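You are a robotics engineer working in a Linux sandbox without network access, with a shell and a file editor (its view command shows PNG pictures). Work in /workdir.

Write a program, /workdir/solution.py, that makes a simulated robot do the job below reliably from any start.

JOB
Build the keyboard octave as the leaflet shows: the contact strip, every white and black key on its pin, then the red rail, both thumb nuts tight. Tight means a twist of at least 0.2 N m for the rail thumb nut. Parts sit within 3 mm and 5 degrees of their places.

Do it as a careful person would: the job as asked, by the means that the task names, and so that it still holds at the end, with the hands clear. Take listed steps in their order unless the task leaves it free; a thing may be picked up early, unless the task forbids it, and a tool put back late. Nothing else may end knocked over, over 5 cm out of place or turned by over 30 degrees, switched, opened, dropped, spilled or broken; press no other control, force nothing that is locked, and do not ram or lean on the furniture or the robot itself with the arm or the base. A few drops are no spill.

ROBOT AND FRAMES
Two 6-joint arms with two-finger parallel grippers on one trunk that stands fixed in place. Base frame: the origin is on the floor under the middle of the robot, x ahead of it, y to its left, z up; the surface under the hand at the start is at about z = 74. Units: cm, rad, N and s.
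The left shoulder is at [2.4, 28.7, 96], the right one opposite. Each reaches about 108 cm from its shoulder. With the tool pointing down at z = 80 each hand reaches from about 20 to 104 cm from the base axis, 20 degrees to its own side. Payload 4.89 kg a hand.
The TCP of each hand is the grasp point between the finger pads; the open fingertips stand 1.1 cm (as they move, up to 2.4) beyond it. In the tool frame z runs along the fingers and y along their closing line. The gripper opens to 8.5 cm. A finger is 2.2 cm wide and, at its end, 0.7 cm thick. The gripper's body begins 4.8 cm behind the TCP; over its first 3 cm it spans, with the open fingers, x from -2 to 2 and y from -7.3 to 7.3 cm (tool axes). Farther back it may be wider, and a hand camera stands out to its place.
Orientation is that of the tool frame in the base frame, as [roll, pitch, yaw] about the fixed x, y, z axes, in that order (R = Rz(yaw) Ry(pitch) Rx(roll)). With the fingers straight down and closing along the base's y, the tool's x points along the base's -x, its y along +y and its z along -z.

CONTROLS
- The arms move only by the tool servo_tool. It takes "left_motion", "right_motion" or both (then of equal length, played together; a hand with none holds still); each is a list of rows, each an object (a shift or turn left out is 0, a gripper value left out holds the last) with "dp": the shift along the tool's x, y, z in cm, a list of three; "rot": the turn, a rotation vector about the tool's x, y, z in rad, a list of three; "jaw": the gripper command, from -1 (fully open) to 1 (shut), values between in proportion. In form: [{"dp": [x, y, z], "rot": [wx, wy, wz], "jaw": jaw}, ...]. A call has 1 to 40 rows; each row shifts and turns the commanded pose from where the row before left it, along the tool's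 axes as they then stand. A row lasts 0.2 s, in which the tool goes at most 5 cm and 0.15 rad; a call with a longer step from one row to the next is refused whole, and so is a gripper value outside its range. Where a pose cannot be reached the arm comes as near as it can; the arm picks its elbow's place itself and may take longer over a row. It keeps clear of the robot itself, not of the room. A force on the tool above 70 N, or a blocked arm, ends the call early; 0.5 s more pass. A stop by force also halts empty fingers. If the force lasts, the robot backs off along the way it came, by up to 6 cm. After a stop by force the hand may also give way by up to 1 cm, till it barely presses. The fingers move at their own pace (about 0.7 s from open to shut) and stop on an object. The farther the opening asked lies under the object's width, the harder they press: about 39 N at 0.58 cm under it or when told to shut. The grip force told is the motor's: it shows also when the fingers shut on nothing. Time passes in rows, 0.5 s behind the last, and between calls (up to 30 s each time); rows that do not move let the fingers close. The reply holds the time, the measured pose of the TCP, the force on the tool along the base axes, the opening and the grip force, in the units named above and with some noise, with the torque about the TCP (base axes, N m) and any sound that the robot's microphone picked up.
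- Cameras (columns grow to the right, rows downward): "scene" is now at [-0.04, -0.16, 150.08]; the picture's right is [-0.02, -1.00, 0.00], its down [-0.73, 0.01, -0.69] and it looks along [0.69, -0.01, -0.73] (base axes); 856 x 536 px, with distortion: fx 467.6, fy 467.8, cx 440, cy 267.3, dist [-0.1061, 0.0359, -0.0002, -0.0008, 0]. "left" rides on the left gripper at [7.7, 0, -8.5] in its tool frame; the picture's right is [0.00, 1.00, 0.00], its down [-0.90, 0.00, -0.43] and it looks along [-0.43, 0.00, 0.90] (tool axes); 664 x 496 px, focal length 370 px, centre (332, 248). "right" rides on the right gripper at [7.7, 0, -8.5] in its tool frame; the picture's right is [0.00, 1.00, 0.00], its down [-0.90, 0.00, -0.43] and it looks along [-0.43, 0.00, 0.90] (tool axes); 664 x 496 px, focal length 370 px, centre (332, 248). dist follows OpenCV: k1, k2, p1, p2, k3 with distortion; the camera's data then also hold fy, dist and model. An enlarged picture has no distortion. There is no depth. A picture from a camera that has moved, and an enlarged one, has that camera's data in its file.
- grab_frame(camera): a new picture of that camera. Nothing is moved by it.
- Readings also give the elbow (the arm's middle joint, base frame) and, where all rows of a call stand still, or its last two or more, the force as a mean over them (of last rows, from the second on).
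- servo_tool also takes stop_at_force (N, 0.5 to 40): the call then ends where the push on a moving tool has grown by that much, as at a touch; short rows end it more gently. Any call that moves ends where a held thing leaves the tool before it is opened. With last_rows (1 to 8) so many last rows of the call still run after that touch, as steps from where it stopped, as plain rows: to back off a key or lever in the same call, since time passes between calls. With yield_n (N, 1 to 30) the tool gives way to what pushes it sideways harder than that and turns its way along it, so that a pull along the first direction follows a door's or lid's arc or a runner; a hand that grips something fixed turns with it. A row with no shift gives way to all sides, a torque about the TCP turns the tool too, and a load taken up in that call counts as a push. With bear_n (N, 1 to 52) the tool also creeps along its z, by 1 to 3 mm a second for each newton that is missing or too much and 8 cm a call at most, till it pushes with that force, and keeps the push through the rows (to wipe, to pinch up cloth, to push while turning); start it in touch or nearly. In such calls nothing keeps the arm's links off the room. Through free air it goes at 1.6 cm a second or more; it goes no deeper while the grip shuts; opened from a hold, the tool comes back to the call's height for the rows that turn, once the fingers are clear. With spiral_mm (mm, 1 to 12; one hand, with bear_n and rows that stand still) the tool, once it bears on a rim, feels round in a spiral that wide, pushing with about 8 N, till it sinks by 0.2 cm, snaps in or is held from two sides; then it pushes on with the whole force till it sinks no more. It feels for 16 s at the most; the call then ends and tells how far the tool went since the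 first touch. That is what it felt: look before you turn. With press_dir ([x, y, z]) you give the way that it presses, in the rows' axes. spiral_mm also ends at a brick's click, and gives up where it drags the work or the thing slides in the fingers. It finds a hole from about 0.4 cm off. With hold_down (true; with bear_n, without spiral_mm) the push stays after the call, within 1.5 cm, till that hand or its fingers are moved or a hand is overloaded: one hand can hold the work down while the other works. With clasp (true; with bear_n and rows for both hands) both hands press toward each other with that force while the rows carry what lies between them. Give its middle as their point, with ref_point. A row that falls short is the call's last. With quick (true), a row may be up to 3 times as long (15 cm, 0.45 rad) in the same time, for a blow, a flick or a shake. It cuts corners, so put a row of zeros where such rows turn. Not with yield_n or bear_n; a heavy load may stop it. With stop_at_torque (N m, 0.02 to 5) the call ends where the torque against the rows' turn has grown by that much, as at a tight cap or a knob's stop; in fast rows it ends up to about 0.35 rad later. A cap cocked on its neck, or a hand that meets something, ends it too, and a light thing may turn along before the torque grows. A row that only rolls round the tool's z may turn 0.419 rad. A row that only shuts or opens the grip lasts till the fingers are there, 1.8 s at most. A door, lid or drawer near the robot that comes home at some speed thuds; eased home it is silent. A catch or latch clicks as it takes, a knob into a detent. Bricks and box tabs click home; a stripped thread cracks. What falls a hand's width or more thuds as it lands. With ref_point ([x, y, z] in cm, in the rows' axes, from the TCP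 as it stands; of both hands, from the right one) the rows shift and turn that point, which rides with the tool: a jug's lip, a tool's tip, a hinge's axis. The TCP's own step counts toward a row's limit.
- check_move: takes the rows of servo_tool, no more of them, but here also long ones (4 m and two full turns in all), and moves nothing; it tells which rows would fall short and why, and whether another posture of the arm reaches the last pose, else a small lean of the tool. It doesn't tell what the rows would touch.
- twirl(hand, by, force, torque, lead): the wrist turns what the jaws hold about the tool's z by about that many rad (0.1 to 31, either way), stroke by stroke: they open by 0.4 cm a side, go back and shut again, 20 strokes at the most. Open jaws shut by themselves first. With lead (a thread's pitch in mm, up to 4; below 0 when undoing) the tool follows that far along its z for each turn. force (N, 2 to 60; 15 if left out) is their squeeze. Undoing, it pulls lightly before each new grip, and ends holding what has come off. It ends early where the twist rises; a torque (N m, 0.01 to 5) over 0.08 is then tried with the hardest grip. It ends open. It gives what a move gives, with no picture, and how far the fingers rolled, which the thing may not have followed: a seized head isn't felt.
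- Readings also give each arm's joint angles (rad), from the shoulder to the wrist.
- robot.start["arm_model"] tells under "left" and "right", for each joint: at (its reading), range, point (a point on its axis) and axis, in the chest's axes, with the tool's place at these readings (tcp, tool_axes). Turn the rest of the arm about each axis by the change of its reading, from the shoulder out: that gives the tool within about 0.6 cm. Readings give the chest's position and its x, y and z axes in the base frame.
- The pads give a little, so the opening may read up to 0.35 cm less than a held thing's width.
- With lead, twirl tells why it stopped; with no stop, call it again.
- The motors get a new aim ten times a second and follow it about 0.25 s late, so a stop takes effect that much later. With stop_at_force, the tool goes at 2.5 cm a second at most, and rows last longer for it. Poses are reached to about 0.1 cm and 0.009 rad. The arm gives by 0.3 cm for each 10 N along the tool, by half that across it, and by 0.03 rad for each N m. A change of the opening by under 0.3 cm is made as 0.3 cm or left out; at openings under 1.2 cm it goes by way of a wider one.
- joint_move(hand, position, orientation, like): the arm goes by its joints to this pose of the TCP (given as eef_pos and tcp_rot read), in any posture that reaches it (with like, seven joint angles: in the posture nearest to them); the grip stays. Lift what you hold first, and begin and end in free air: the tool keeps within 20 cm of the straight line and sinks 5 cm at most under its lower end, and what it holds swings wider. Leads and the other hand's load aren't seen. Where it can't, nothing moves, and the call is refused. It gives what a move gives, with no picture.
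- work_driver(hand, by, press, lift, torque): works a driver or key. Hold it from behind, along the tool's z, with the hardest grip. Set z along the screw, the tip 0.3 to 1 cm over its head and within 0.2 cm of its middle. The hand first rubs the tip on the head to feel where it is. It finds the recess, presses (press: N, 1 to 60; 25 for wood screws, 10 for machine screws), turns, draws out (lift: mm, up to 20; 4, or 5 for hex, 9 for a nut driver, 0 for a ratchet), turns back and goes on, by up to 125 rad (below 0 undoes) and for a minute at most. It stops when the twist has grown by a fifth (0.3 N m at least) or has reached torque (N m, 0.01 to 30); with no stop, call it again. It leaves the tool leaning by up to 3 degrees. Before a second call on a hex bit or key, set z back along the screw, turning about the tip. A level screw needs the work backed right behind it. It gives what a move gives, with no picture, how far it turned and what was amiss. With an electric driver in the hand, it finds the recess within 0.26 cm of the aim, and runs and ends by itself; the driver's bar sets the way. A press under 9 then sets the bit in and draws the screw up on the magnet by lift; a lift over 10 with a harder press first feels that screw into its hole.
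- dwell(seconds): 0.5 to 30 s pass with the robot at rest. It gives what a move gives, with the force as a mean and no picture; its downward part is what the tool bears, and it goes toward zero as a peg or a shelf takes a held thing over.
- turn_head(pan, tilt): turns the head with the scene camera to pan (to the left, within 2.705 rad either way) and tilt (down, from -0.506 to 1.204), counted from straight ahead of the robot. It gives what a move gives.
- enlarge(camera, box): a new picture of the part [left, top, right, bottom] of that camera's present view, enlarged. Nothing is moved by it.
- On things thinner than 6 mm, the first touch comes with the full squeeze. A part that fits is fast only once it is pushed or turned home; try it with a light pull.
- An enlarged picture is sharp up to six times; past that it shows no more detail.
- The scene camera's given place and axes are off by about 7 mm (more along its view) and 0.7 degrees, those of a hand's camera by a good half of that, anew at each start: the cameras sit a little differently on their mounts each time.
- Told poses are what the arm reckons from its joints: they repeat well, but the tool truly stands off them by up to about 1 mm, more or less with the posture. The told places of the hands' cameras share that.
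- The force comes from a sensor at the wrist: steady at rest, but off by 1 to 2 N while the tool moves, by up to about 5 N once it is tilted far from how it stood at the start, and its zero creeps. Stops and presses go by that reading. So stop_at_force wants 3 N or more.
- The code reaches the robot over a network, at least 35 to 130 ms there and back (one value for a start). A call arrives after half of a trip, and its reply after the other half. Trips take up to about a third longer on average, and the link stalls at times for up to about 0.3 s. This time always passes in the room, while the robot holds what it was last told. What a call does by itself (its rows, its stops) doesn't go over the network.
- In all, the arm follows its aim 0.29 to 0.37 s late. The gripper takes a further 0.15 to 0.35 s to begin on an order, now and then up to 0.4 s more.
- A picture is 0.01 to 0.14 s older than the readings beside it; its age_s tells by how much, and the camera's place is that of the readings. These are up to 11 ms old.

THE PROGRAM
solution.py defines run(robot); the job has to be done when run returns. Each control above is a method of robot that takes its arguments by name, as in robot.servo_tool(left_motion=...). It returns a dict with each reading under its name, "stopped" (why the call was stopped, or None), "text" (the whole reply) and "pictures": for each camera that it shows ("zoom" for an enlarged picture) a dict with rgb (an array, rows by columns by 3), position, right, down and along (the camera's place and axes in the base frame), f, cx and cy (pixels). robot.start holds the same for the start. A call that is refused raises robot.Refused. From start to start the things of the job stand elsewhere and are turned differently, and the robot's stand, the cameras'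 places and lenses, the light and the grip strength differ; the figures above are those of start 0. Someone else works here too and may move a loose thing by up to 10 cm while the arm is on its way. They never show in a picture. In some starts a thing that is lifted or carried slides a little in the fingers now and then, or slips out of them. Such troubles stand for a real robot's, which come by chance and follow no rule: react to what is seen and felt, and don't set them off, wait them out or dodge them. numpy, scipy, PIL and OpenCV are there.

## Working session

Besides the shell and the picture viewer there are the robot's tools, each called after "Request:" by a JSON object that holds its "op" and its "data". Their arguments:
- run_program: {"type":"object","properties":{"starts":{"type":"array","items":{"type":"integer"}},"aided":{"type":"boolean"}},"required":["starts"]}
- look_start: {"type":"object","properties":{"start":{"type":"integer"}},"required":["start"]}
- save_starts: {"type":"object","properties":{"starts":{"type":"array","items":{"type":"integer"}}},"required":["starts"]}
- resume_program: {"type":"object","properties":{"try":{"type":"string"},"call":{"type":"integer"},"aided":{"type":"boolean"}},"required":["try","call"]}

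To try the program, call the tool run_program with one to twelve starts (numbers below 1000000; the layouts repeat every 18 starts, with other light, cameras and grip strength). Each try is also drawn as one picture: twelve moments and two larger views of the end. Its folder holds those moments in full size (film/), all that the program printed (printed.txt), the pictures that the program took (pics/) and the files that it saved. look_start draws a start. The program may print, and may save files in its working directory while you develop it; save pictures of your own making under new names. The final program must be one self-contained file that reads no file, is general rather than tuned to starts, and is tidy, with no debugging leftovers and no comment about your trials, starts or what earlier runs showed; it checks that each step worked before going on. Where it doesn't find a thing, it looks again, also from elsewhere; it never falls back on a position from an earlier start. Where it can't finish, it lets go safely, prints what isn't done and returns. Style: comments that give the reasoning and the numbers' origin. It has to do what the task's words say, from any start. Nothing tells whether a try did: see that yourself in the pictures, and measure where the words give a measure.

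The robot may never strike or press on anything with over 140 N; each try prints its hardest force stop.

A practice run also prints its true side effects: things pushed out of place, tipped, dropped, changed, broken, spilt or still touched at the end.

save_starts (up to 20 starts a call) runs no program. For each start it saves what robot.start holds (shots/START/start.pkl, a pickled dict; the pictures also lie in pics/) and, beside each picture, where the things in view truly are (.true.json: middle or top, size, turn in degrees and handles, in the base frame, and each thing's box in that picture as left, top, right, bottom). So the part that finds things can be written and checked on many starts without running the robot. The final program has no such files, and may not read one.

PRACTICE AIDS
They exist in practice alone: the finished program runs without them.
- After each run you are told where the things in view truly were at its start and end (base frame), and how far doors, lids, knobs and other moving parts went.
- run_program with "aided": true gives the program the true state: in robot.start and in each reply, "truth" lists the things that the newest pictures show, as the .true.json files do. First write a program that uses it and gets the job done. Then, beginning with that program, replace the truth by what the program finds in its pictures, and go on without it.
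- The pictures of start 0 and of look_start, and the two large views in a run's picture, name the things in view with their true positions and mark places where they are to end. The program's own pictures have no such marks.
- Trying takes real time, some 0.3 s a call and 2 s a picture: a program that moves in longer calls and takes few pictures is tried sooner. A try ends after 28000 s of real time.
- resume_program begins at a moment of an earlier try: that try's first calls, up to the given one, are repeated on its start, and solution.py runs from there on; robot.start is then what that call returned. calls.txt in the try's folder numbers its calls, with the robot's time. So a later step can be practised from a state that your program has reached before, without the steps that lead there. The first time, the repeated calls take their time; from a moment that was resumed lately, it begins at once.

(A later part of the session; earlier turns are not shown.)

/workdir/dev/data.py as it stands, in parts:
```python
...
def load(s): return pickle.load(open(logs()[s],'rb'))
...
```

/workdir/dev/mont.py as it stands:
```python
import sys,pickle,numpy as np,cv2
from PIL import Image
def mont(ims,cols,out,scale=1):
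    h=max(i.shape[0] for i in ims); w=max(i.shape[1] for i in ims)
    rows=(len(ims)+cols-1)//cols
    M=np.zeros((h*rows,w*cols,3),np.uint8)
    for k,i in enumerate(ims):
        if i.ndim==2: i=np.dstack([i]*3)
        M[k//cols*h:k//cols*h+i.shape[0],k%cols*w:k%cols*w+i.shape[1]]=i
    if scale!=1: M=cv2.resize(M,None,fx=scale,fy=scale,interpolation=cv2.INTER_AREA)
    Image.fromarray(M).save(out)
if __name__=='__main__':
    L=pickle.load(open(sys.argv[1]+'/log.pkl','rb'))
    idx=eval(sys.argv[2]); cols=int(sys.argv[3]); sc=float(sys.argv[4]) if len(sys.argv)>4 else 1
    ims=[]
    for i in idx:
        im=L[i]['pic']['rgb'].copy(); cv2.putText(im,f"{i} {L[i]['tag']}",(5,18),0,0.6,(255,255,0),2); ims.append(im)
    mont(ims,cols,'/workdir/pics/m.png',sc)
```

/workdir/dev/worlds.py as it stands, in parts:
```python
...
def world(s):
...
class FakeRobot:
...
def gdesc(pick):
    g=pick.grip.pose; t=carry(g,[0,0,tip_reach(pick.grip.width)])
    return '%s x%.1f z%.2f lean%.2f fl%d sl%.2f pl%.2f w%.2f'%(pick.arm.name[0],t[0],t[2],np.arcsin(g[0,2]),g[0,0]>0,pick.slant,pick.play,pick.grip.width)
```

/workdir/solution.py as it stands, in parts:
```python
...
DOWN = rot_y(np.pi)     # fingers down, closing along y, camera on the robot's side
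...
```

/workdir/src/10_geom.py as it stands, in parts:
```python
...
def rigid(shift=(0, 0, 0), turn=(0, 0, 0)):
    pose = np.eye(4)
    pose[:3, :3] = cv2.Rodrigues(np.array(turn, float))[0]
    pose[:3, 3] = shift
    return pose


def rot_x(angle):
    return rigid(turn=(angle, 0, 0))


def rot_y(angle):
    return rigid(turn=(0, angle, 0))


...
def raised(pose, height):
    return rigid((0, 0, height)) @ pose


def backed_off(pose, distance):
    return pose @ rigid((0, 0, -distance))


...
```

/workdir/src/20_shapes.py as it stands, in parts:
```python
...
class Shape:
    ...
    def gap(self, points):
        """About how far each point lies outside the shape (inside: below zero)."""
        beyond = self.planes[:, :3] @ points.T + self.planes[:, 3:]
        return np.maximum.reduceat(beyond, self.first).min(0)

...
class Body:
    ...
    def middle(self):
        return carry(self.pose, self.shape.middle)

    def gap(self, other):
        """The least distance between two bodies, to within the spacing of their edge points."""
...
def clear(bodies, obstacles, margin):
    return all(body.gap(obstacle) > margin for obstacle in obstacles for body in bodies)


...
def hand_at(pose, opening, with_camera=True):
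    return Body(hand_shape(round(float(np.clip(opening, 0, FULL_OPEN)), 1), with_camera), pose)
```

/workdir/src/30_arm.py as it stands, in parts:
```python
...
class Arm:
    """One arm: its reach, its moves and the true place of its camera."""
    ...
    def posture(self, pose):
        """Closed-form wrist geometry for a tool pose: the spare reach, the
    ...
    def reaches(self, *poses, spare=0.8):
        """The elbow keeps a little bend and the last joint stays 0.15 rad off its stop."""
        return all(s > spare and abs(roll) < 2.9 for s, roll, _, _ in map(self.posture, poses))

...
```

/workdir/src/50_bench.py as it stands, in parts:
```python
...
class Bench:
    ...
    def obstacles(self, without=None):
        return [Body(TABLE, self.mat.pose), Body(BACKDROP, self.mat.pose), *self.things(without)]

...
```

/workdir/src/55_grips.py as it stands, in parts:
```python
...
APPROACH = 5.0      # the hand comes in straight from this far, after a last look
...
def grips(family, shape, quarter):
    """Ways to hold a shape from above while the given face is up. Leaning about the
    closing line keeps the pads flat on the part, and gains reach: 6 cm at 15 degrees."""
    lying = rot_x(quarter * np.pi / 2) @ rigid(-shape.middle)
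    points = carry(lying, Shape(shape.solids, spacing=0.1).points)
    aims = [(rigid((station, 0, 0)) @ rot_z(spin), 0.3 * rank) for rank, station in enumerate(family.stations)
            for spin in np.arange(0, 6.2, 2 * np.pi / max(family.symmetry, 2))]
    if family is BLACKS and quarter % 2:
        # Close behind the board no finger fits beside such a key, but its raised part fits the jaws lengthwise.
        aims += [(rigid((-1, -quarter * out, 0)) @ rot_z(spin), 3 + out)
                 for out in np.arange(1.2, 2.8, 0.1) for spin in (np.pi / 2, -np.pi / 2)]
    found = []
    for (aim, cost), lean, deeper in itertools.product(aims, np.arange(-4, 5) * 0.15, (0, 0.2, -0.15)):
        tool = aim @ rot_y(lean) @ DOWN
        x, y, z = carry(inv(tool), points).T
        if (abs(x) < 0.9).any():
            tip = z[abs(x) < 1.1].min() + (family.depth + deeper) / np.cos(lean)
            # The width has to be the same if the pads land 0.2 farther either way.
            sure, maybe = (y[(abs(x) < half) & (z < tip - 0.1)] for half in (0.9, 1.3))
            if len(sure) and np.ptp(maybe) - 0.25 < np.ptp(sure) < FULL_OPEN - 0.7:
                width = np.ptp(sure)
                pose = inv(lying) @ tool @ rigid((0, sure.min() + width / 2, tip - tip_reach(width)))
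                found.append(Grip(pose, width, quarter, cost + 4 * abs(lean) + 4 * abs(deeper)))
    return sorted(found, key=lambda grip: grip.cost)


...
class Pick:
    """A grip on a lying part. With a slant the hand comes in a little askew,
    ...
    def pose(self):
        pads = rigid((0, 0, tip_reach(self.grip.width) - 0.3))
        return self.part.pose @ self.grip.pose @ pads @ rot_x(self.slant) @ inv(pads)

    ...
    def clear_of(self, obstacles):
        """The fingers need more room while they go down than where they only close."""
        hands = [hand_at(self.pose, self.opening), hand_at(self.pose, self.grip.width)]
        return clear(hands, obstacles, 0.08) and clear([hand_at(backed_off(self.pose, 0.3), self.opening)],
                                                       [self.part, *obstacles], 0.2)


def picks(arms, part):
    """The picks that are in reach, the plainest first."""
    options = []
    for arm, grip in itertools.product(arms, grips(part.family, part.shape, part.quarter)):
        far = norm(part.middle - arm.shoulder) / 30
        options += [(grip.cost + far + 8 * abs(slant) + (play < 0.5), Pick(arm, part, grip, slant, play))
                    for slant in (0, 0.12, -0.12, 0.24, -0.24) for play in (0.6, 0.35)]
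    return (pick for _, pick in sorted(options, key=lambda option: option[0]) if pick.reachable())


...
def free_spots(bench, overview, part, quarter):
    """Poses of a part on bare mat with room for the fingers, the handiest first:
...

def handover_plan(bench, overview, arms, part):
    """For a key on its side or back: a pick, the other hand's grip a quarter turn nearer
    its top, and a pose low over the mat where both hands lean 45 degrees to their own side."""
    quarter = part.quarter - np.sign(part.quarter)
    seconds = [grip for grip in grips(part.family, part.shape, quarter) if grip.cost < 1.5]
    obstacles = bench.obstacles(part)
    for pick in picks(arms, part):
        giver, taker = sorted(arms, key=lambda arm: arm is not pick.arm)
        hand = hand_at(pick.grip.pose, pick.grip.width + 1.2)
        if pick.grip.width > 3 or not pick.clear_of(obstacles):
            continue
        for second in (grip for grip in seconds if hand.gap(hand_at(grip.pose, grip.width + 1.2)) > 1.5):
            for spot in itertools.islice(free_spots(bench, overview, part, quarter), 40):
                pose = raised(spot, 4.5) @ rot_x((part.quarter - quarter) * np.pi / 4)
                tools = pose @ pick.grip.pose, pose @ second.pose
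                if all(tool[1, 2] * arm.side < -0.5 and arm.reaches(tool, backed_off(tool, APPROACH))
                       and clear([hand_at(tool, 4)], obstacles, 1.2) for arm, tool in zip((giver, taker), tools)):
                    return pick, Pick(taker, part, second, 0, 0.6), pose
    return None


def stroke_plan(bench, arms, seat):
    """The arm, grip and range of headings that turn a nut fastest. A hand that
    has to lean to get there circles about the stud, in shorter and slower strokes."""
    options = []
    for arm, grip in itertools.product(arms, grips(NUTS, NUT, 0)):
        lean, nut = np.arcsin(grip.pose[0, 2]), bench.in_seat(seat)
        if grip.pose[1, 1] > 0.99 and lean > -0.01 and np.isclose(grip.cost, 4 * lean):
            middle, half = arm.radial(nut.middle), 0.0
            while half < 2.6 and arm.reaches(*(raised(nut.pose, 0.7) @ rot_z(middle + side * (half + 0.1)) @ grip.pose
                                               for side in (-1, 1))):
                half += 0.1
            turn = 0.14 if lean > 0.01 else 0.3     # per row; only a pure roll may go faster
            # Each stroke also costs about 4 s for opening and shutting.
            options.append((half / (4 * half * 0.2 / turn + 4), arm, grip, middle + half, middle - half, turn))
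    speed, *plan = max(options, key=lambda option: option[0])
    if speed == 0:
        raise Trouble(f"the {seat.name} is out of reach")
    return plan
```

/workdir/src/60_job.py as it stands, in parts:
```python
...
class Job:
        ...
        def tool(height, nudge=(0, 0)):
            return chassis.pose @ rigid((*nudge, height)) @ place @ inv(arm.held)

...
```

```bash
cd /workdir && cat dev/lib.py dev/worlds.py dev/t_plan.py dev/data.py; ls runs; cat start0/pics/000_scene.true.json | head -80
```

```text
import sys,glob,time
sys.path.insert(0,'/workdir/dev')
for f in sorted(glob.glob('/workdir/src/[1-9]*.py')): exec(compile(open(f).read(),f,'exec'))
from data import *
from mont import mont
np.set_printoptions(precision=3,suppress=True,linewidth=150)
def mkview(e,mount=None):
    hands=[hand_at(e['pose'],e['opening'],False)] if e.get('pose') is not None else []
    v=View(e['pic'],mount or Body(None,np.eye(4)),hands); v.rgb=e['pic']['rgb']; return v
def draw(v,bodies,scale=1.0,others=(),crop=None,hand=False,text=None):
    rgb=getattr(v,'rgb',None)
    if rgb is None: rgb=np.clip(np.exp(v.image)-25,0,255)
    im=cv2.resize((255*(rgb/255.)**.75).astype(np.uint8),None,fx=scale,fy=scale,interpolation=cv2.INTER_CUBIC)
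    def dots(uv,col):
        for u in uv:
            if abs(u).max()<5000: cv2.circle(im,tuple((((u+.5)*scale-.5)*16).astype(int)),13,col,-1,cv2.LINE_AA,4)
    for l in outlines([v],bodies,others):
        off,w=l.offsets(2); ok=(w>0)&(abs(off)<1.2)
        dots(l.pixels[ok],(0,255,0)); dots(l.pixels[~ok],(255,0,0))
    if hand:
        for h in v.hands: dots(v.project(carry(h.pose,h.shape.points)),(255,255,0))
    if crop is not None:
        c=((v.project(bodies[0].middle)+.5)*scale).astype(int); im=np.pad(im,((crop,crop),(crop,crop),(0,0)))
        c=np.clip(c,0,np.array(im.shape[1::-1])-2*crop); im=im[c[1]:c[1]+2*crop,c[0]:c[0]+2*crop].copy()
    if text: cv2.putText(im,text,(4,16),0,.5,(255,255,0),1,cv2.LINE_AA)
    return im
def chassis_true(L):
    t=[t for t in L[0]['truth'] if 'strip' in t['name']][0]['centre']
    return np.array([t[0]-4,t[1]-25.5,75.65])
# true start worlds of the 18 layouts (headings of keys on their sides from the pictures)
import json
def world(s):
    T=json.load(open(glob.glob(f'/workdir/shots/{s}/pics/*scene*.true.json')[0]))['things']
    st=[t for t in T if 'strip' in t['name']][0]['centre']; C=np.array([st[0]-4,st[1]-25.5,75.65])
    B=Bench(Body(CHASSIS,rigid(C)),Body(MAT,rigid(C+[-2,0,-.6])))
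    SH={'right':(WHITES,RIGHT_NOTCHED),'twice':(WHITES,TWICE_NOTCHED),'left':(WHITES,LEFT_NOTCHED),'loose':(BLACKS,BLACK_KEY),'contact':(STRIPS,STRIP),'red':(RAILS,RAIL),'rail':(NUTS,NUT)}
    SIDE={(1,0):(-102,90,-3),(7,0):(70,-90,-3),(12,0):(-79,90,0),(14,0):(82,90,0),(15,0):(-89,-90,0),(3,0):(-97,-90,0),(3,1):(-106,-90,0)}
    for t in T:
        k=t['name'].split()[0]
        if k not in SH: continue
        f,sh=SH[k]; c=np.array(t['centre']); h=t['yaw']+90; roll=0; pitch=0
        if t['tilt']==90:
            key=(s,int(s==3 and c[1]<-30))
            if key in SIDE: h,roll,pitch=SIDE[key]
            else: print('side?',s,t); h,roll=t['yaw'],90
        elif t['tilt']==30: h,roll,pitch=-83,-30,-4
        elif t['tilt']>0:
            d=np.array([np.cos(np.radians(h)),np.sin(np.radians(h))]); m=C[:2]-[2,0]
            out=lambda p:(abs(p-m)-[17,39]).max()
            pitch=t['tilt']*(1 if out(c[:2]+4*d)<out(c[:2]-4*d) else -1)
        if f is STRIPS: c=c-[0,0,.25]
        p=Part(sh,rigid(c,(0,0,np.radians(h)))@rot_y(-np.radians(pitch))@rot_x(np.radians(roll))@rigid(-sh.middle),f)
        B.lay(p); B.loose.append(p)
    return B
class FakeRobot:
    def __init__(s,n): s.start=pickle.load(open(f'/workdir/shots/{n}/start.pkl','rb'))
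class Blue:
    def project(s,p): return p
    def colours(s,p):
        q=carry(inv(s.B.mat.pose),p); bad=(abs(q[...,:2])>[16.6,38.6]).any(-1)|((q[...,0]>3)&(q[...,1]>14))
        return bad[...,None]*np.array([0,1,2.])
def gdesc(pick):
    g=pick.grip.pose; t=carry(g,[0,0,tip_reach(pick.grip.width)])
    return '%s x%.1f z%.2f lean%.2f fl%d sl%.2f pl%.2f w%.2f'%(pick.arm.name[0],t[0],t[2],np.arcsin(g[0,2]),g[0,0]>0,pick.slant,pick.play,pick.grip.width)
exec(open('/workdir/dev/lib.py').read()); exec(open('/workdir/dev/worlds.py').read())
for s in eval(sys.argv[1]):
    B=world(s); arms=[Arm(FakeRobot(s),n) for n in ('left','right')]; V=Blue(); V.B=B; T0=time.time()
    print('== layout',s,B.chassis.pose[:2,3])
    for fam in STEPS:
        for it in range(14):
            if not B.open_seats(fam): break
            parts=sorted((p for p in B.loose if p.family is fam),key=lambda p:norm(p.middle-B.chassis.middle)); t0=time.time()
            plan=next(filter(None,(direct_plan(B,arms,p) for p in parts)),None)
            if plan:
                pick,seat,place=plan; h=release_height(B,seat,B.chassis.pose@place@pick.grip.pose,pick.grip.width)
                B.loose.remove(pick.part); B.filled.append(seat)
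                if pick.grip.cost>.9 or pick.slant or pick.play<.5 or time.time()-t0>3: print('  ',seat.name,pick.part.middle.round(0)[:2],gdesc(pick),'drop%.1f'%h,'%.0fs'%(time.time()-t0))
                if fam is NUTS:
                    a,g,st,en,tu=stroke_plan(B,arms,seat); 
                    if tu<.2 or st-en<5: print('   strokes',a.name,round(np.arcsin(g.pose[0,2]),2),round(st-en,1))
                continue
            done=False
            for part in parts:
                plan=part.quarter and handover_plan(B,V,arms,part)
                if plan:
                    a,b,pose=plan; spot=put_down_plan(B,V,arms,b.arm,part,b.grip)
                    print('   HANDOVER',part.middle.round(0)[:2],gdesc(a),'|',gdesc(b),pose[:2,3].round(0),None if spot is None else (spot[:2,3].round(0),round(heading(spot),1)),'%.0fs'%(time.time()-t0))
                    if spot is not None: part.pose=spot; done=True
                    break
                ob=B.obstacles(part)
                for pick in itertools.islice((k for k in picks(arms,part) if k.clear_of(ob)),20):
                    spot=put_down_plan(B,V,arms,pick.arm,part,pick.grip)
                    if spot is not None:
                        print('   RESTAGE',part.middle.round(0)[:2],round(heading(part.pose),1),gdesc(pick),spot[:2,3].round(0),round(heading(spot),1),'%.0fs'%(time.time()-t0)); part.pose=spot; done=True; break
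                if done: break
            if not done:
                print('   STUCK',fam.name,[(p.middle.round(1),round(heading(p.pose),2),p.quarter) for p in parts],'%.0fs'%(time.time()-t0))
                for p in parts: B.loose.remove(p)
                B.filled+=B.open_seats(fam)
    print('   total %.0fs'%(time.time()-T0),flush=True)
import pickle,glob,re,numpy as np
def logs():
    out={}
    for p in sorted(glob.glob('/workdir/runs/00[89]_start*/log.pkl')+glob.glob('/workdir/runs/011_start*/log.pkl')):
        out[int(re.search(r'start(\d+)',p).group(1))]=p
    return out
def load(s): return pickle.load(open(logs()[s],'rb'))
NEW=(91,93,97,102,104,105)
002_start1
003_start2
004_start2
005_start2
006_start2
007_start2
008_start19
008_start23
008_start32
009_start36
009_start40
009_start44
009_start47
009_start51
009_start56
009_start60
009_start66
009_start75
009_start79
010_start2
011_start102
011_start104
011_start105
011_start91
011_start93
011_start97cat: start0/pics/000_scene.true.json: No such file or directory
```

View /workdir/start0/pics/000_scene.png

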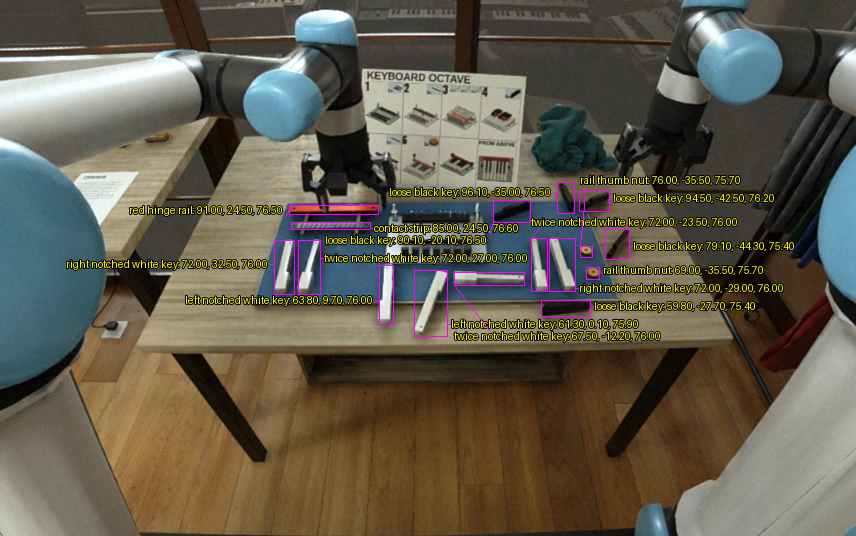

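```bash
cd /workdir && python - <<'E'
import json,glob
for s in (0,2,5,11,14,15):
    T=json.load(open(glob.glob(f'/workdir/shots/{s}/pics/*scene*.true.json')[0]))['things']
    for t in T:
        if s==0 or t['tilt']>0 or t['centre'][0]>97: print(s,{k:v for k,v in t.items() if k not in('box',)})
E
```

```text
0 {'name': 'contact strip', 'centre': [85.0, 24.5, 76.6], 'size': [19.0, 2.0, 0.9], 'yaw': -90.0, 'tilt': 0, 'foot_top_z': [76.1, 77.0]}
0 {'name': 'red hinge rail', 'centre': [91.0, 24.5, 76.5], 'size': [22.0, 2.2, 0.9], 'yaw': -90.0, 'tilt': 0, 'foot_top_z': [76.1, 77.0]}
0 {'name': 'right notched white key', 'centre': [72.0, 32.5, 76.0], 'size': [2.2, 15.0, 1.8], 'yaw': -87.0, 'tilt': 0, 'foot_top_z': [75.1, 76.9]}
0 {'name': 'twice notched white key', 'centre': [72.0, -23.5, 76.0], 'size': [2.2, 15.0, 1.8], 'yaw': -92.0, 'tilt': 0, 'foot_top_z': [75.1, 76.9]}
0 {'name': 'left notched white key', 'centre': [61.3, 0.1, 75.9], 'size': [2.2, 15.0, 1.8], 'yaw': 72.0, 'tilt': 8, 'foot_top_z': [74.0, 77.8]}
0 {'name': 'right notched white key', 'centre': [72.0, -29.0, 76.0], 'size': [2.2, 15.0, 1.8], 'yaw': -88.0, 'tilt': 0, 'foot_top_z': [75.1, 76.9]}
0 {'name': 'twice notched white key', 'centre': [72.0, 27.0, 76.0], 'size': [2.2, 15.0, 1.8], 'yaw': -92.0, 'tilt': 0, 'foot_top_z': [75.1, 76.9]}
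0 {'name': 'twice notched white key', 'centre': [67.5, -12.2, 76.0], 'size': [2.2, 15.0, 1.8], 'yaw': 177.0, 'tilt': 0, 'foot_top_z': [75.1, 76.9]}
0 {'name': 'left notched white key', 'centre': [63.8, 9.7, 76.0], 'size': [2.2, 15.0, 1.8], 'yaw': -89.0, 'tilt': 0, 'foot_top_z': [75.1, 76.9]}
0 {'name': 'loose black key', 'centre': [96.1, -35.0, 76.5], 'size': [1.1, 10.1, 2.9], 'yaw': -86.0, 'tilt': 0, 'foot_top_z': [75.1, 78.0]}
0 {'name': 'loose black key', 'centre': [79.1, -44.3, 75.4], 'size': [1.1, 10.1, 2.9], 'yaw': 49.0, 'tilt': 0, 'foot_top_z': [74.0, 76.9]}
0 {'name': 'loose black key', 'centre': [59.8, -27.7, 75.4], 'size': [1.1, 10.1, 2.9], 'yaw': -174.0, 'tilt': 0, 'foot_top_z': [74.0, 76.9]}
0 {'name': 'loose black key', 'centre': [90.1, -20.1, 76.5], 'size': [1.1, 10.1, 2.9], 'yaw': 26.0, 'tilt': 0, 'foot_top_z': [75.1, 78.0]}
0 {'name': 'loose black key', 'centre': [94.5, -42.5, 76.2], 'size': [1.1, 10.1, 2.9], 'yaw': 33.0, 'tilt': 9, 'foot_top_z': [74.0, 78.3]}
0 {'name': 'rail thumb nut', 'centre': [69.0, -35.5, 75.7], 'size': [2.6, 2.6, 1.3], 'yaw': -90.0, 'tilt': 0, 'foot_top_z': [75.1, 76.4]}
0 {'name': 'rail thumb nut', 'centre': [76.0, -35.5, 75.7], 'size': [2.6, 2.6, 1.3], 'yaw': -90.0, 'tilt': 0, 'foot_top_z': [75.1, 76.4]}
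2 {'name': 'twice notched white key', 'centre': [59.2, -3.5, 75.7], 'size': [2.2, 15.0, 1.8], 'yaw': 113.0, 'tilt': 6, 'foot_top_z': [74.0, 77.4]}
2 {'name': 'loose black key', 'centre': [90.3, -38.6, 74.6], 'size': [1.1, 10.1, 2.9], 'yaw': -24.0, 'tilt': 90, 'foot_top_z': [74.0, 75.1]}
5 {'name': 'left notched white key', 'centre': [65.7, 8.1, 75.8], 'size': [2.2, 15.0, 1.8], 'yaw': 87.0, 'tilt': 7, 'foot_top_z': [74.0, 77.7]}
5 {'name': 'loose black key', 'centre': [97.5, -9.0, 76.5], 'size': [1.1, 10.1, 2.9], 'yaw': 95.0, 'tilt': 0, 'foot_top_z': [75.1, 78.0]}
5 {'name': 'loose black key', 'centre': [104.2, -20.6, 75.4], 'size': [1.1, 10.1, 2.9], 'yaw': -170.0, 'tilt': 0, 'foot_top_z': [74.0, 76.9]}
11 {'name': 'left notched white key', 'centre': [59.8, 11.2, 75.7], 'size': [2.2, 15.0, 1.8], 'yaw': 52.0, 'tilt': 8, 'foot_top_z': [74.0, 77.5]}
11 {'name': 'loose black key', 'centre': [98.5, -34.2, 74.6], 'size': [1.1, 10.1, 2.9], 'yaw': 138.0, 'tilt': 90, 'foot_top_z': [74.0, 75.1]}
14 {'name': 'left notched white key', 'centre': [65.8, 3.4, 75.8], 'size': [2.2, 15.0, 1.8], 'yaw': 63.0, 'tilt': 8, 'foot_top_z': [74.0, 77.7]}
14 {'name': 'loose black key', 'centre': [103.1, -29.5, 76.2], 'size': [1.1, 10.1, 2.9], 'yaw': 66.0, 'tilt': 9, 'foot_top_z': [74.0, 78.4]}
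14 {'name': 'loose black key', 'centre': [103.1, -9.2, 74.6], 'size': [1.1, 10.1, 2.9], 'yaw': 158.0, 'tilt': 90, 'foot_top_z': [74.0, 75.1]}
15 {'name': 'left notched white key', 'centre': [97.0, 37.5, 75.6], 'size': [2.2, 15.0, 1.8], 'yaw': -171.0, 'tilt': 30, 'foot_top_z': [73.7, 77.4]}
15 {'name': 'twice notched white key', 'centre': [60.2, 4.3, 75.8], 'size': [2.2, 15.0, 1.8], 'yaw': -121.0, 'tilt': 7, 'foot_top_z': [74.0, 77.6]}
15 {'name': 'loose black key', 'centre': [97.3, -28.3, 75.4], 'size': [1.1, 10.1, 2.9], 'yaw': 2.0, 'tilt': 0, 'foot_top_z': [74.0, 76.9]}
15 {'name': 'loose black key', 'centre': [98.2, -5.4, 74.6], 'size': [1.1, 10.1, 2.9], 'yaw': 2.0, 'tilt': 90, 'foot_top_z': [74.0, 75.1]}
```

```bash
cd /workdir && python - <<'E'
import re
p='dev/worlds.py'; s=open(p).read()
s=s.replace("h=t['yaw']+90; roll=0","h=t['yaw']+(0 if f in (STRIPS,RAILS) else 90); roll=0")
s=s.replace("SIDE={","SIDE={(2,0):(-114,90,0),(11,0):(48,90,0),")
open(p,'w').write(s)
E
cat > dev/t_g.py <<'E'
exec(open('/workdir/dev/lib.py').read()); exec(open('/workdir/dev/worlds.py').read())
for s,xy in ((14,(103.1,-9.2)),(15,(98.2,-5.4))):
    B=world(s); arms=[Arm(FakeRobot(s),n) for n in ('left','right')]
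    p=min(B.loose,key=lambda p:norm(p.middle[:2]-xy)); print(s,p.middle,p.quarter,B.mat.pose[:3,3])
    G=[g for g in grips(p.family,p.shape,p.quarter) if g.width>5]; print(len(G))
    ob=B.obstacles(p); n=0
    for k in picks(arms,p):
        if k.grip.width>5 and k.slant==0 and k.play<.5:
            n+=1
            hands=[hand_at(k.pose,k.opening),hand_at(k.pose,k.grip.width)]
            g=[min(h.gap(o) for o in ob) for h in hands]; hb=hand_at(backed_off(k.pose,.3),k.opening)
            if n<25: print(gdesc(k),k.pose[:3,2].round(2),np.round(g,2),round(hb.gap(p),2),round(min(hb.gap(o) for o in ob),2))
    print(n)
E
OMP_NUM_THREADS=1 python dev/t_g.py
```

```text
14 [103.1   -9.2   74.55] 1 [84.   -1.   75.05]
398
0
15 [98.2  -5.4  74.55] -1 [79.    9.   75.05]
398
r x-1.1 z3.60 lean0.00 fl0 sl0.00 pl0.35 w7.28 [ 0.56  0.01 -0.83] [-0.79 -0.79] 0.17 -0.66
r x-1.1 z3.70 lean0.00 fl0 sl0.00 pl0.35 w7.24 [ 0.56  0.01 -0.83] [-0.84 -0.84] 0.18 -0.61
r x-1.1 z3.80 lean0.00 fl0 sl0.00 pl0.35 w7.20 [ 0.56  0.01 -0.83] [-0.83 -0.83] 0.17 -0.65
r x-1.1 z3.90 lean0.00 fl0 sl0.00 pl0.35 w7.17 [ 0.56  0.01 -0.83] [-0.78 -0.78] 0.21 -0.65
r x-1.1 z3.50 lean0.00 fl0 sl0.00 pl0.35 w7.28 [ 0.56  0.01 -0.83] [-0.72 -0.72] 0.17 -0.54
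r x-1.1 z3.60 lean0.00 fl0 sl0.00 pl0.35 w7.24 [ 0.56  0.01 -0.83] [-0.69 -0.69] 0.18 -0.53
r x-1.1 z3.74 lean0.00 fl0 sl0.00 pl0.35 w7.28 [ 0.56  0.01 -0.83] [-0.99 -0.99] 0.17 -0.77
r x-1.1 z3.70 lean0.00 fl0 sl0.00 pl0.35 w7.20 [ 0.56  0.01 -0.83] [-0.7 -0.7] 0.17 -0.49
r x-1.1 z3.84 lean0.00 fl0 sl0.00 pl0.35 w7.24 [ 0.56  0.01 -0.83] [-0.99 -0.99] 0.16 -0.8
r x-1.1 z3.80 lean0.00 fl0 sl0.00 pl0.35 w7.17 [ 0.56  0.01 -0.83] [-0.7 -0.7] 0.21 -0.52
r x-1.1 z3.94 lean0.00 fl0 sl0.00 pl0.35 w7.20 [ 0.56  0.01 -0.83] [-0.94 -0.94] 0.17 -0.79
r x-1.1 z4.04 lean0.00 fl0 sl0.00 pl0.35 w7.17 [ 0.56  0.01 -0.83] [-0.97 -0.97] 0.19 -0.75
12
```

```bash
cd /workdir && cat > dev/t_g2.py <<'E'
exec(open('/workdir/dev/lib.py').read()); exec(open('/workdir/dev/worlds.py').read())
a=Arm(FakeRobot(14),'right'); print(a.shoulder,a.stretch,a.offset,a.wrist_link,a.hand_link)
for lean in np.arange(0,1.0,.15):
    for d in np.arange(120,60,-.1):
        p=rigid((a.shoulder[0]+d,a.shoulder[1],74.3))@rot_y(-lean)@DOWN@rigid((0,0,-2))
        if a.posture(p)[0]>.8: break
    print(round(lean,2),round(d,1))
E
OMP_NUM_THREADS=1 python dev/t_g2.py; python - <<'E'
import pickle
s=pickle.load(open('/workdir/shots/14/start.pkl','rb'))
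print(s['arm_model']['right'])
E
```

```text
[  6.01 -42.02  96.  ] 81.70449929513424 13.401584 10.000301 24.213003428329348
0.0 91.7
0.15 95.6
0.3 99.1
0.45 102.2
0.6 104.7
0.75 106.6
0.9 107.6
{'at': [-0.08063, 0.10821, 0.0, 1.71164, 1.8202, 1.5708, -0.07994], 'range': [[-2.96706, 2.96706], [-1.65806, 1.95477], [0.0, 0.0], [0.03491, 2.86234], [-1.15192, 4.76475], [-2.96706, 2.96706], [-3.05433, 3.05433]], 'point': [[6.0, -42.0, 0.0], [7.11, -28.24, 0.0], [7.11, -28.24, 0.0], [10.63, -41.67, 42.25], [48.5, -44.73, 32.59], [49.52, -32.07, 32.59], [59.49, -32.88, 22.59]], 'axis': [[0.0, 0.0, 1.0], [0.0805, 0.9968, 0.0], [0.0, 0.0, 0.0], [0.0805, 0.9968, 0.0], [-0.0805, -0.9968, 0.0], [-0.9968, 0.0805, -0.0003], [0.0003, 0.0, -1.0]], 'slides': [False, False, False, False, False, False, False], 'tcp': [59.5, -32.88, 8.38], 'tool_axes': [[-1.0, 0.0007, -0.0003], [0.0007, 1.0, 0.0], [0.0003, 0.0, -1.0]]}
```

```bash
cd /workdir && python - <<'E'
p='src/55_grips.py'; s=open(p).read()
s=s.replace("""                 for out in np.arange(1.2, 2.8, 0.1) for spin in (np.pi / 2, -np.pi / 2)]""","""                 for out in np.arange(1.2, 2.8, 0.05) for spin in (np.pi / 2, -np.pi / 2)]""")
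s=s.replace("np.arange(-4, 5) * 0.15, (0, 0.2, -0.15)","np.arange(-5, 6) * 0.15, (0, 0.2, -0.15)")
s=s.replace("""            tip = z[abs(x) < 1.1].min() + (family.depth + deeper) / np.cos(lean)
""","""            tip = z[abs(x) < 1.1].min() + (family.depth + deeper) / np.cos(lean)
            if quarter:     # the pads' lower corners stay above what the key lies on
                tip = min(tip, (points[:, 2].max() - 0.15 - 1.1 * abs(np.sin(lean))) / np.cos(lean))
""")
s=s.replace("""                    for slant in (0, 0.12, -0.12, 0.24, -0.24) for play in (0.6, 0.35)]""","""                    for slant in np.arange(-5, 6) * 0.12 if abs(slant) * grip.width < 0.9 for play in (0.6, 0.35)]""")
a=s.index("def handover_plan"); b=s.index("def stroke_plan")
s=s[:a]+'''def handover_plan(bench, overview, arms, part):
    """For a key on its side or back: a pick, the other hand's grip a quarter turn nearer
    its top, and a pose low over the mat where both hands lean 45 degrees to their own side."""
    quarter, obstacles = part.quarter - np.sign(part.quarter), bench.obstacles(part)
    poses = [raised(spot, 4.5) @ rot_x((part.quarter - quarter) * np.pi / 4)
             for spot in itertools.islice(free_spots(bench, overview, part, quarter), 60)]

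    @lru_cache(maxsize=None)
    def suiting(arm, grip):
        return {index for index, tool in enumerate(pose @ grip.pose for pose in poses)
                if tool[1, 2] * arm.side < -0.5 and arm.reaches(tool, backed_off(tool, APPROACH))
                and clear([hand_at(tool, 4)], obstacles, 1.2)}

    @lru_cache(maxsize=None)
    def apart(*both):
        return Body.gap(*(hand_at(grip.pose, grip.width + 1.2) for grip in both)) > 1.5

    seconds = [grip for grip in grips(part.family, part.shape, quarter) if grip.cost < 2]
    for pick in picks(arms, part):
        taker = next(arm for arm in arms if arm is not pick.arm)
        if pick.grip.width < 3 and not pick.slant and pick.clear_of(obstacles):
            for second in seconds:
                suited = suiting(pick.arm, pick.grip) & suiting(taker, second)
                if suited and apart(pick.grip, second):
                    return pick, Pick(taker, part, second, 0, 0.6), poses[min(suited)]
    return None


'''+s[b:]
open(p,'w').write(s)
E
(OMP_NUM_THREADS=1 timeout 560 python dev/t_plan.py "[0,2,5,14,3,4,6,8,9]" > /tmp/p1.txt 2>&1 &) ; OMP_NUM_THREADS=1 timeout 560 python dev/t_plan.py "[15,11,1,7,12,10,13,16,17]" > /tmp/p2.txt 2>&1; sleep 5; cat /tmp/p1.txt /tmp/p2.txt
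```

```text
== layout 0 [81. -1.]
   black key C sharp [ 94. -42.] r x-0.0 z2.15 lean0.00 fl0 sl0.12 pl0.60 w0.94 drop0.2 0s
   left thumb nut [ 69. -36.] r x0.0 z0.50 lean0.30 fl0 sl0.00 pl0.60 w2.56 drop0.0 0s
   total 3s
== layout 2 [81.  4.]
   black key D sharp [ 77. -40.] r x-1.6 z2.15 lean0.00 fl0 sl-0.24 pl0.60 w0.94 drop0.0 0s
   RESTAGE [ 90. -39.] -2.0 r x0.0 z1.45 lean0.00 fl0 sl0.00 pl0.60 w2.90 [ 69. -11.] 0.0 8s
   HANDOVER [ 69. -12.] l x-1.6 z1.45 lean0.00 fl0 sl0.00 pl0.60 w2.90 | r x4.0 z1.05 lean0.00 fl0 sl0.00 pl0.60 w1.10 [ 69. -12.] (array([ 69., -12.]), np.float64(0.0)) 11s
   left thumb nut [ 69. -30.] r x0.0 z0.58 lean0.45 fl0 sl0.00 pl0.60 w2.56 drop0.0 0s
   total 21s
== layout 5 [86.  9.]
   white key F [ 77. -19.] r x0.9 z1.35 lean0.30 fl0 sl0.00 pl0.60 w1.65 drop0.9 0s
   black key A sharp [ 94. -18.] r x-0.1 z2.31 lean0.15 fl0 sl0.12 pl0.60 w0.94 drop0.0 3s
   black key G sharp [104. -21.] r x-1.7 z2.31 lean0.15 fl0 sl-0.48 pl0.60 w0.94 drop0.3 4s
   black key F sharp [ 73. -33.] r x-0.3 z2.47 lean0.30 fl0 sl0.00 pl0.60 w0.94 drop0.3 6s
   RESTAGE [98. -9.] -3.1 r x0.3 z2.46 lean-0.30 fl1 sl0.00 pl0.60 w0.94 [74. -7.] 0.0 6s
   RESTAGE [ 87. -32.] 3.0 r x0.0 z2.15 lean-0.00 fl1 sl0.00 pl0.60 w0.94 [74. -7.] 0.0 3s
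   rail [96. 34.] l x-0.0 z0.46 lean0.30 fl0 sl0.00 pl0.60 w2.20 drop0.5 0s
   right thumb nut [ 81. -26.] r x0.0 z0.50 lean0.30 fl0 sl0.00 pl0.60 w2.56 drop0.0 0s
   strokes right 0.6 2.4
   left thumb nut [ 74. -26.] l x0.0 z0.50 lean0.30 fl0 sl0.00 pl0.60 w2.56 drop0.0 0s
   total 24s
== layout 15 [81.  9.]
   white key B [97. 38.] l x0.9 z1.35 lean0.30 fl0 sl-0.48 pl0.60 w1.65 drop0.3 1s
   black key F sharp [ 97. -28.] r x-1.6 z2.15 lean0.00 fl0 sl0.12 pl0.60 w0.94 drop0.2 0s
   STUCK black key [(array([98.2, -5.4, 74.6]), np.float64(-1.55), -1)] 7s
   strokes right 0.15 3.0
   total 11s
== layout 11 [81.  4.]
   RESTAGE [ 98. -34.] 0.8 r x1.0 z1.45 lean0.15 fl0 sl0.00 pl0.60 w2.90 [ 69. -11.] 0.0 5s
   HANDOVER [ 69. -12.] l x-1.6 z1.45 lean0.00 fl0 sl0.00 pl0.60 w2.90 | r x4.0 z1.05 lean0.00 fl0 sl0.00 pl0.60 w1.10 [ 69. -12.] (array([ 69., -12.]), np.float64(0.0)) 12s
   left thumb nut [ 69. -30.] r x0.0 z0.58 lean0.45 fl0 sl0.00 pl0.60 w2.56 drop0.0 0s
   total 20s
== layout 1 [81. 14.]
   HANDOVER [58.  5.] l x1.0 z0.90 lean0.00 fl0 sl0.00 pl0.60 w1.80 | r x-5.0 z1.05 lean0.00 fl0 sl0.00 pl0.60 w2.20 [ 71. -10.] (array([71., -8.]), np.float64(0.0)) 4s
   black key G sharp [92. -4.] l x-0.0 z2.15 lean0.00 fl0 sl-0.24 pl0.60 w0.94 drop0.2 0s
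   black key D sharp [ 88. -25.] r x-1.9 z2.47 lean0.30 fl0 sl0.00 pl0.60 w0.94 drop0.0 0s
   black key C sharp [ 77. -28.] r x-0.6 z2.62 lean0.45 fl0 sl0.00 pl0.60 w0.94 drop0.3 0s
   total 7s
== layout 7 [81. -1.]
   HANDOVER [58. -1.] r x1.0 z0.90 lean0.00 fl0 sl0.00 pl0.60 w1.80 | l x-5.0 z1.05 lean0.00 fl0 sl0.00 pl0.60 w2.20 [71. 15.] (array([71., 15.]), np.float64(0.0)) 4s
   black key A sharp [98. -9.] r x0.1 z2.30 lean-0.15 fl0 sl-0.24 pl0.60 w0.94 drop0.0 0s
   black key G sharp [ 86. -20.] r x-0.0 z2.15 lean0.00 fl0 sl-0.48 pl0.60 w0.94 drop0.2 1s
   black key F sharp [ 90. -28.] r x-0.0 z2.15 lean0.00 fl0 sl-0.60 pl0.60 w0.94 drop0.2 1s
   left thumb nut [ 69. -36.] r x0.0 z0.50 lean0.30 fl0 sl0.00 pl0.60 w2.56 drop0.0 0s
   total 8s
== layout 12 [81. -1.]
   HANDOVER [59. 15.] l x1.0 z0.90 lean0.00 fl0 sl0.00 pl0.60 w1.80 | r x-5.0 z1.05 lean0.00 fl0 sl0.00 pl0.60 w2.20 [71. 15.] (array([71., 15.]), np.float64(0.0)) 6s
   black key C sharp [ 88. -45.] r x-0.0 z2.15 lean0.00 fl0 sl0.12 pl0.60 w0.94 drop0.2 0s
   left thumb nut [ 69. -36.] r x0.0 z0.50 lean0.30 fl0 sl0.00 pl0.60 w2.56 drop0.0 0s
   total 8s
== layout 10 [86. -1.]
   black key A sharp [101. -14.] r x-0.6 z2.62 lean0.45 fl0 sl0.00 pl0.60 w0.94 drop0.0 0s
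   rail [96. 24.] l x-0.2 z0.73 lean0.60 fl0 sl0.00 pl0.60 w2.20 drop0.0 0s
   strokes right 0.3 2.8
   left thumb nut [ 74. -36.] r x0.0 z0.58 lean0.45 fl0 sl0.00 pl0.60 w2.56 drop0.0 0s
   strokes left 0.45 2.8
   total 2s
== layout 13 [81.  9.]
   black key A sharp [94. -7.] r x-0.0 z2.15 lean0.00 fl0 sl-0.24 pl0.60 w0.94 drop0.0 0s
   black key C sharp [ 91. -35.] r x-0.3 z2.47 lean0.30 fl0 sl0.00 pl0.60 w0.94 drop0.3 0s
   strokes right 0.15 3.0
   total 3s
== layout 16 [81.  9.]
   black key F sharp [ 92. -32.] r x-1.6 z2.15 lean0.00 fl0 sl0.24 pl0.60 w0.94 drop0.2 3s
   black key C sharp [ 68. -33.] l x0.3 z2.46 lean-0.30 fl0 sl0.00 pl0.60 w0.94 drop0.0 3s
   RESTAGE [ 97. -22.] 2.8 r x0.3 z2.46 lean-0.30 fl1 sl0.00 pl0.60 w0.94 [69. -7.] 0.0 3s
   strokes right 0.15 3.0
   total 12s
== layout 17 [86.  9.]
   white key F [ 77. -19.] r x0.9 z1.35 lean0.30 fl0 sl0.00 pl0.60 w1.65 drop0.9 0s
   black key D sharp [88. -7.] l x-1.5 z2.31 lean-0.15 fl0 sl-0.12 pl0.60 w0.94 drop0.0 0s
   black key A sharp [98. -3.] r x-0.6 z2.62 lean0.45 fl0 sl0.12 pl0.60 w0.94 drop0.0 0s
   black key F sharp [ 93. -24.] r x-0.3 z2.47 lean0.30 fl0 sl-0.12 pl0.60 w0.94 drop0.3 0s
   black key C sharp [ 98. -29.] r x-0.6 z2.62 lean0.45 fl0 sl-0.12 pl0.60 w0.94 drop0.3 0s
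   rail [96. 34.] l x-0.0 z0.46 lean0.30 fl0 sl0.00 pl0.60 w2.20 drop0.5 0s
   right thumb nut [ 81. -26.] r x0.0 z0.50 lean0.30 fl0 sl0.00 pl0.60 w2.56 drop0.0 0s
   strokes right 0.6 2.4
   left thumb nut [ 74. -26.] l x0.0 z0.50 lean0.30 fl0 sl0.00 pl0.60 w2.56 drop0.0 0s
   total 3s
```

```bash
cd /workdir && sleep 60; sed -n '/layout 14/,$p' /tmp/p1.txt; OMP_NUM_THREADS=1 python dev/t_g.py
```

```text
== layout 14 [86. -1.]
   RESTAGE [103.  -9.] 1.4 r x-1.1 z3.69 lean-0.00 fl0 sl0.00 pl0.60 w7.28 [ 74. -16.] 0.0 8s
   HANDOVER [ 74. -17.] l x-1.6 z1.45 lean0.00 fl0 sl0.00 pl0.60 w2.90 | r x4.0 z1.05 lean0.00 fl0 sl0.00 pl0.60 w1.10 [74. 15.] (array([ 74., -17.]), np.float64(0.0)) 21s
   RESTAGE [103. -30.] 2.7 r x0.6 z2.60 lean-0.45 fl0 sl0.00 pl0.60 w0.94 [ 74. -17.] 0.0 4s
   rail [96. 24.] l x-0.2 z0.73 lean0.60 fl0 sl0.00 pl0.60 w2.20 drop0.0 0s
   strokes right 0.3 2.8
   left thumb nut [ 74. -36.] r x0.0 z0.58 lean0.45 fl0 sl0.00 pl0.60 w2.56 drop0.0 0s
   strokes left 0.45 2.8
   total 38s
== layout 3 [81.  4.]
   RESTAGE [ 98. -23.] -1.7 r x-1.2 z3.37 lean0.00 fl0 sl0.00 pl0.60 w7.35 [ 69. -13.] 0.0 4s
   HANDOVER [ 69. -12.] r x-1.6 z1.45 lean0.00 fl0 sl0.00 pl0.60 w2.90 | l x4.0 z1.05 lean0.00 fl0 sl0.00 pl0.60 w1.10 [ 69. -12.] (array([ 69., -12.]), np.float64(0.0)) 18s
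   HANDOVER [ 88. -41.] r x-1.6 z1.45 lean0.00 fl0 sl0.00 pl0.60 w2.90 | l x4.0 z1.05 lean0.00 fl0 sl0.00 pl0.60 w1.10 [ 69. -12.] (array([ 69., -12.]), np.float64(0.0)) 30s
   left thumb nut [ 69. -30.] r x0.0 z0.58 lean0.45 fl0 sl0.00 pl0.60 w2.56 drop0.0 0s
   total 54s
== layout 4 [81. -1.]
   black key A sharp [ 95. -11.] r x-0.0 z2.15 lean0.00 fl0 sl0.12 pl0.60 w0.94 drop0.0 0s
   black key F sharp [ 98. -29.] r x-1.9 z2.47 lean0.30 fl0 sl0.00 pl0.60 w0.94 drop0.3 0s
   left thumb nut [ 69. -36.] r x0.0 z0.50 lean0.30 fl0 sl0.00 pl0.60 w2.56 drop0.0 0s
   total 3s
== layout 6 [81. -6.]
   white key B [67. 35.] l x1.0 z1.20 lean0.15 fl0 sl-0.24 pl0.60 w1.65 drop0.2 0s
   black key F sharp [ 97. -32.] r x4.0 z1.05 lean0.00 fl0 sl-0.24 pl0.60 w1.10 drop0.9 1s
   rail [91. 20.] l x-0.0 z0.46 lean0.30 fl0 sl0.00 pl0.60 w2.20 drop0.5 0s
   total 3s
== layout 8 [86. -6.]
   contact strip [90. 20.] l x-0.0 z0.25 lean0.30 fl0 sl0.00 pl0.60 w2.00 drop0.2 0s
   black key A sharp [ 98. -15.] r x-0.0 z2.15 lean0.00 fl0 sl0.24 pl0.60 w0.94 drop0.0 0s
   black key C sharp [ 98. -49.] r x-0.3 z2.47 lean0.30 fl0 sl0.00 pl0.60 w0.94 drop0.3 0s
   rail [96. 20.] l x-0.4 z0.86 lean0.75 fl0 sl0.00 pl0.60 w2.20 drop0.0 0s
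   left thumb nut [ 74. -40.] r x0.0 z0.50 lean0.30 fl0 sl0.00 pl0.60 w2.56 drop0.0 0s
   strokes left 0.6 2.6
   total 2s
== layout 9 [81.  9.]
   white key G [ 87. -33.] r x1.0 z1.05 lean0.00 fl0 sl0.48 pl0.60 w1.10 drop0.2 1s
   strokes right 0.15 3.0
   total 3s
14 [103.1   -9.2   74.55] 1 [84.   -1.   75.05]
681
r x-1.1 z3.69 lean-0.00 fl0 sl0.00 pl0.35 w7.28 [ 0.68 -0.09 -0.73] [0.48 0.3 ] 0.15 0.7
r x-1.1 z3.69 lean0.00 fl0 sl0.00 pl0.35 w7.28 [ 0.68 -0.09 -0.73] [-1.32 -1.32] 0.15 -1.16
r x-1.1 z3.55 lean-0.00 fl0 sl0.00 pl0.35 w7.28 [ 0.68 -0.09 -0.73] [0.63 0.45] 0.15 0.85
r x-1.1 z3.55 lean0.00 fl0 sl0.00 pl0.35 w7.28 [ 0.68 -0.09 -0.73] [-1.19 -1.19] 0.15 -1.03
r x-1.1 z3.82 lean-0.00 fl0 sl0.00 pl0.35 w7.28 [ 0.68 -0.09 -0.73] [0.33 0.16] 0.15 0.55
r x-1.1 z3.82 lean0.00 fl0 sl0.00 pl0.35 w7.28 [ 0.68 -0.09 -0.73] [-1.44 -1.44] 0.15 -1.23
6
15 [98.2  -5.4  74.55] -1 [79.    9.   75.05]
681
r x-1.2 z3.53 lean0.00 fl0 sl0.00 pl0.35 w7.31 [ 0.56  0.01 -0.83] [-0.81 -0.81] 0.16 -0.63
r x-1.1 z3.60 lean0.00 fl0 sl0.00 pl0.35 w7.28 [ 0.56  0.01 -0.83] [-0.79 -0.79] 0.17 -0.66
r x-1.1 z3.63 lean0.00 fl0 sl0.00 pl0.35 w7.28 [ 0.56  0.01 -0.83] [-0.79 -0.79] 0.21 -0.63
r x-1.1 z3.70 lean0.00 fl0 sl0.00 pl0.35 w7.24 [ 0.56  0.01 -0.83] [-0.84 -0.84] 0.18 -0.61
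r x-1.1 z3.77 lean0.00 fl0 sl0.00 pl0.35 w7.24 [ 0.56  0.01 -0.83] [-0.84 -0.84] 0.18 -0.65
r x-1.1 z3.80 lean0.00 fl0 sl0.00 pl0.35 w7.20 [ 0.56  0.01 -0.83] [-0.83 -0.83] 0.17 -0.65
r x-1.1 z3.87 lean0.00 fl0 sl0.00 pl0.35 w7.17 [ 0.56  0.01 -0.83] [-0.81 -0.81] 0.16 -0.64
r x-1.1 z3.90 lean0.00 fl0 sl0.00 pl0.35 w7.17 [ 0.56  0.01 -0.83] [-0.78 -0.78] 0.21 -0.65
r x-1.1 z3.97 lean0.00 fl0 sl0.00 pl0.35 w7.13 [ 0.56  0.01 -0.83] [-0.81 -0.81] 0.19 -0.63
r x-1.2 z3.43 lean0.00 fl0 sl0.00 pl0.35 w7.31 [ 0.56  0.01 -0.83] [-0.72 -0.72] 0.16 -0.54
r x-1.1 z3.50 lean0.00 fl0 sl0.00 pl0.35 w7.28 [ 0.56  0.01 -0.83] [-0.72 -0.72] 0.17 -0.54
r x-1.1 z3.53 lean0.00 fl0 sl0.00 pl0.35 w7.28 [ 0.56  0.01 -0.83] [-0.68 -0.68] 0.21 -0.53
r x-1.1 z3.60 lean0.00 fl0 sl0.00 pl0.35 w7.24 [ 0.56  0.01 -0.83] [-0.69 -0.69] 0.18 -0.53
r x-1.1 z3.66 lean0.00 fl0 sl0.00 pl0.35 w7.24 [ 0.56  0.01 -0.83] [-0.75 -0.75] 0.18 -0.52
r x-1.2 z3.65 lean0.00 fl0 sl0.00 pl0.35 w7.31 [ 0.56  0.01 -0.83] [-0.9 -0.9] 0.16 -0.77
r x-1.1 z3.70 lean0.00 fl0 sl0.00 pl0.35 w7.28 [ 0.56  0.01 -0.83] [-0.94 -0.94] 0.17 -0.74
r x-1.1 z3.70 lean0.00 fl0 sl0.00 pl0.35 w7.20 [ 0.56  0.01 -0.83] [-0.7 -0.7] 0.17 -0.49
r x-1.1 z3.76 lean0.00 fl0 sl0.00 pl0.35 w7.17 [ 0.56  0.01 -0.83] [-0.74 -0.74] 0.16 -0.55
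r x-1.1 z3.75 lean0.00 fl0 sl0.00 pl0.35 w7.28 [ 0.56  0.01 -0.83] [-0.94 -0.94] 0.19 -0.72
r x-1.1 z3.80 lean0.00 fl0 sl0.00 pl0.35 w7.24 [ 0.56  0.01 -0.83] [-0.93 -0.93] 0.17 -0.74
r x-1.1 z3.69 lean0.00 fl0 sl0.00 pl0.35 w7.28 [ 0.68  0.01 -0.73] [-1.81 -1.81] 0.15 -1.81
r x-1.1 z3.80 lean0.00 fl0 sl0.00 pl0.35 w7.17 [ 0.56  0.01 -0.83] [-0.7 -0.7] 0.21 -0.52
r x-1.1 z3.85 lean0.00 fl0 sl0.00 pl0.35 w7.24 [ 0.56  0.01 -0.83] [-0.94 -0.94] 0.17 -0.76
r x-1.1 z3.86 lean0.00 fl0 sl0.00 pl0.35 w7.13 [ 0.56  0.01 -0.83] [-0.68 -0.68] 0.18 -0.55
30
```

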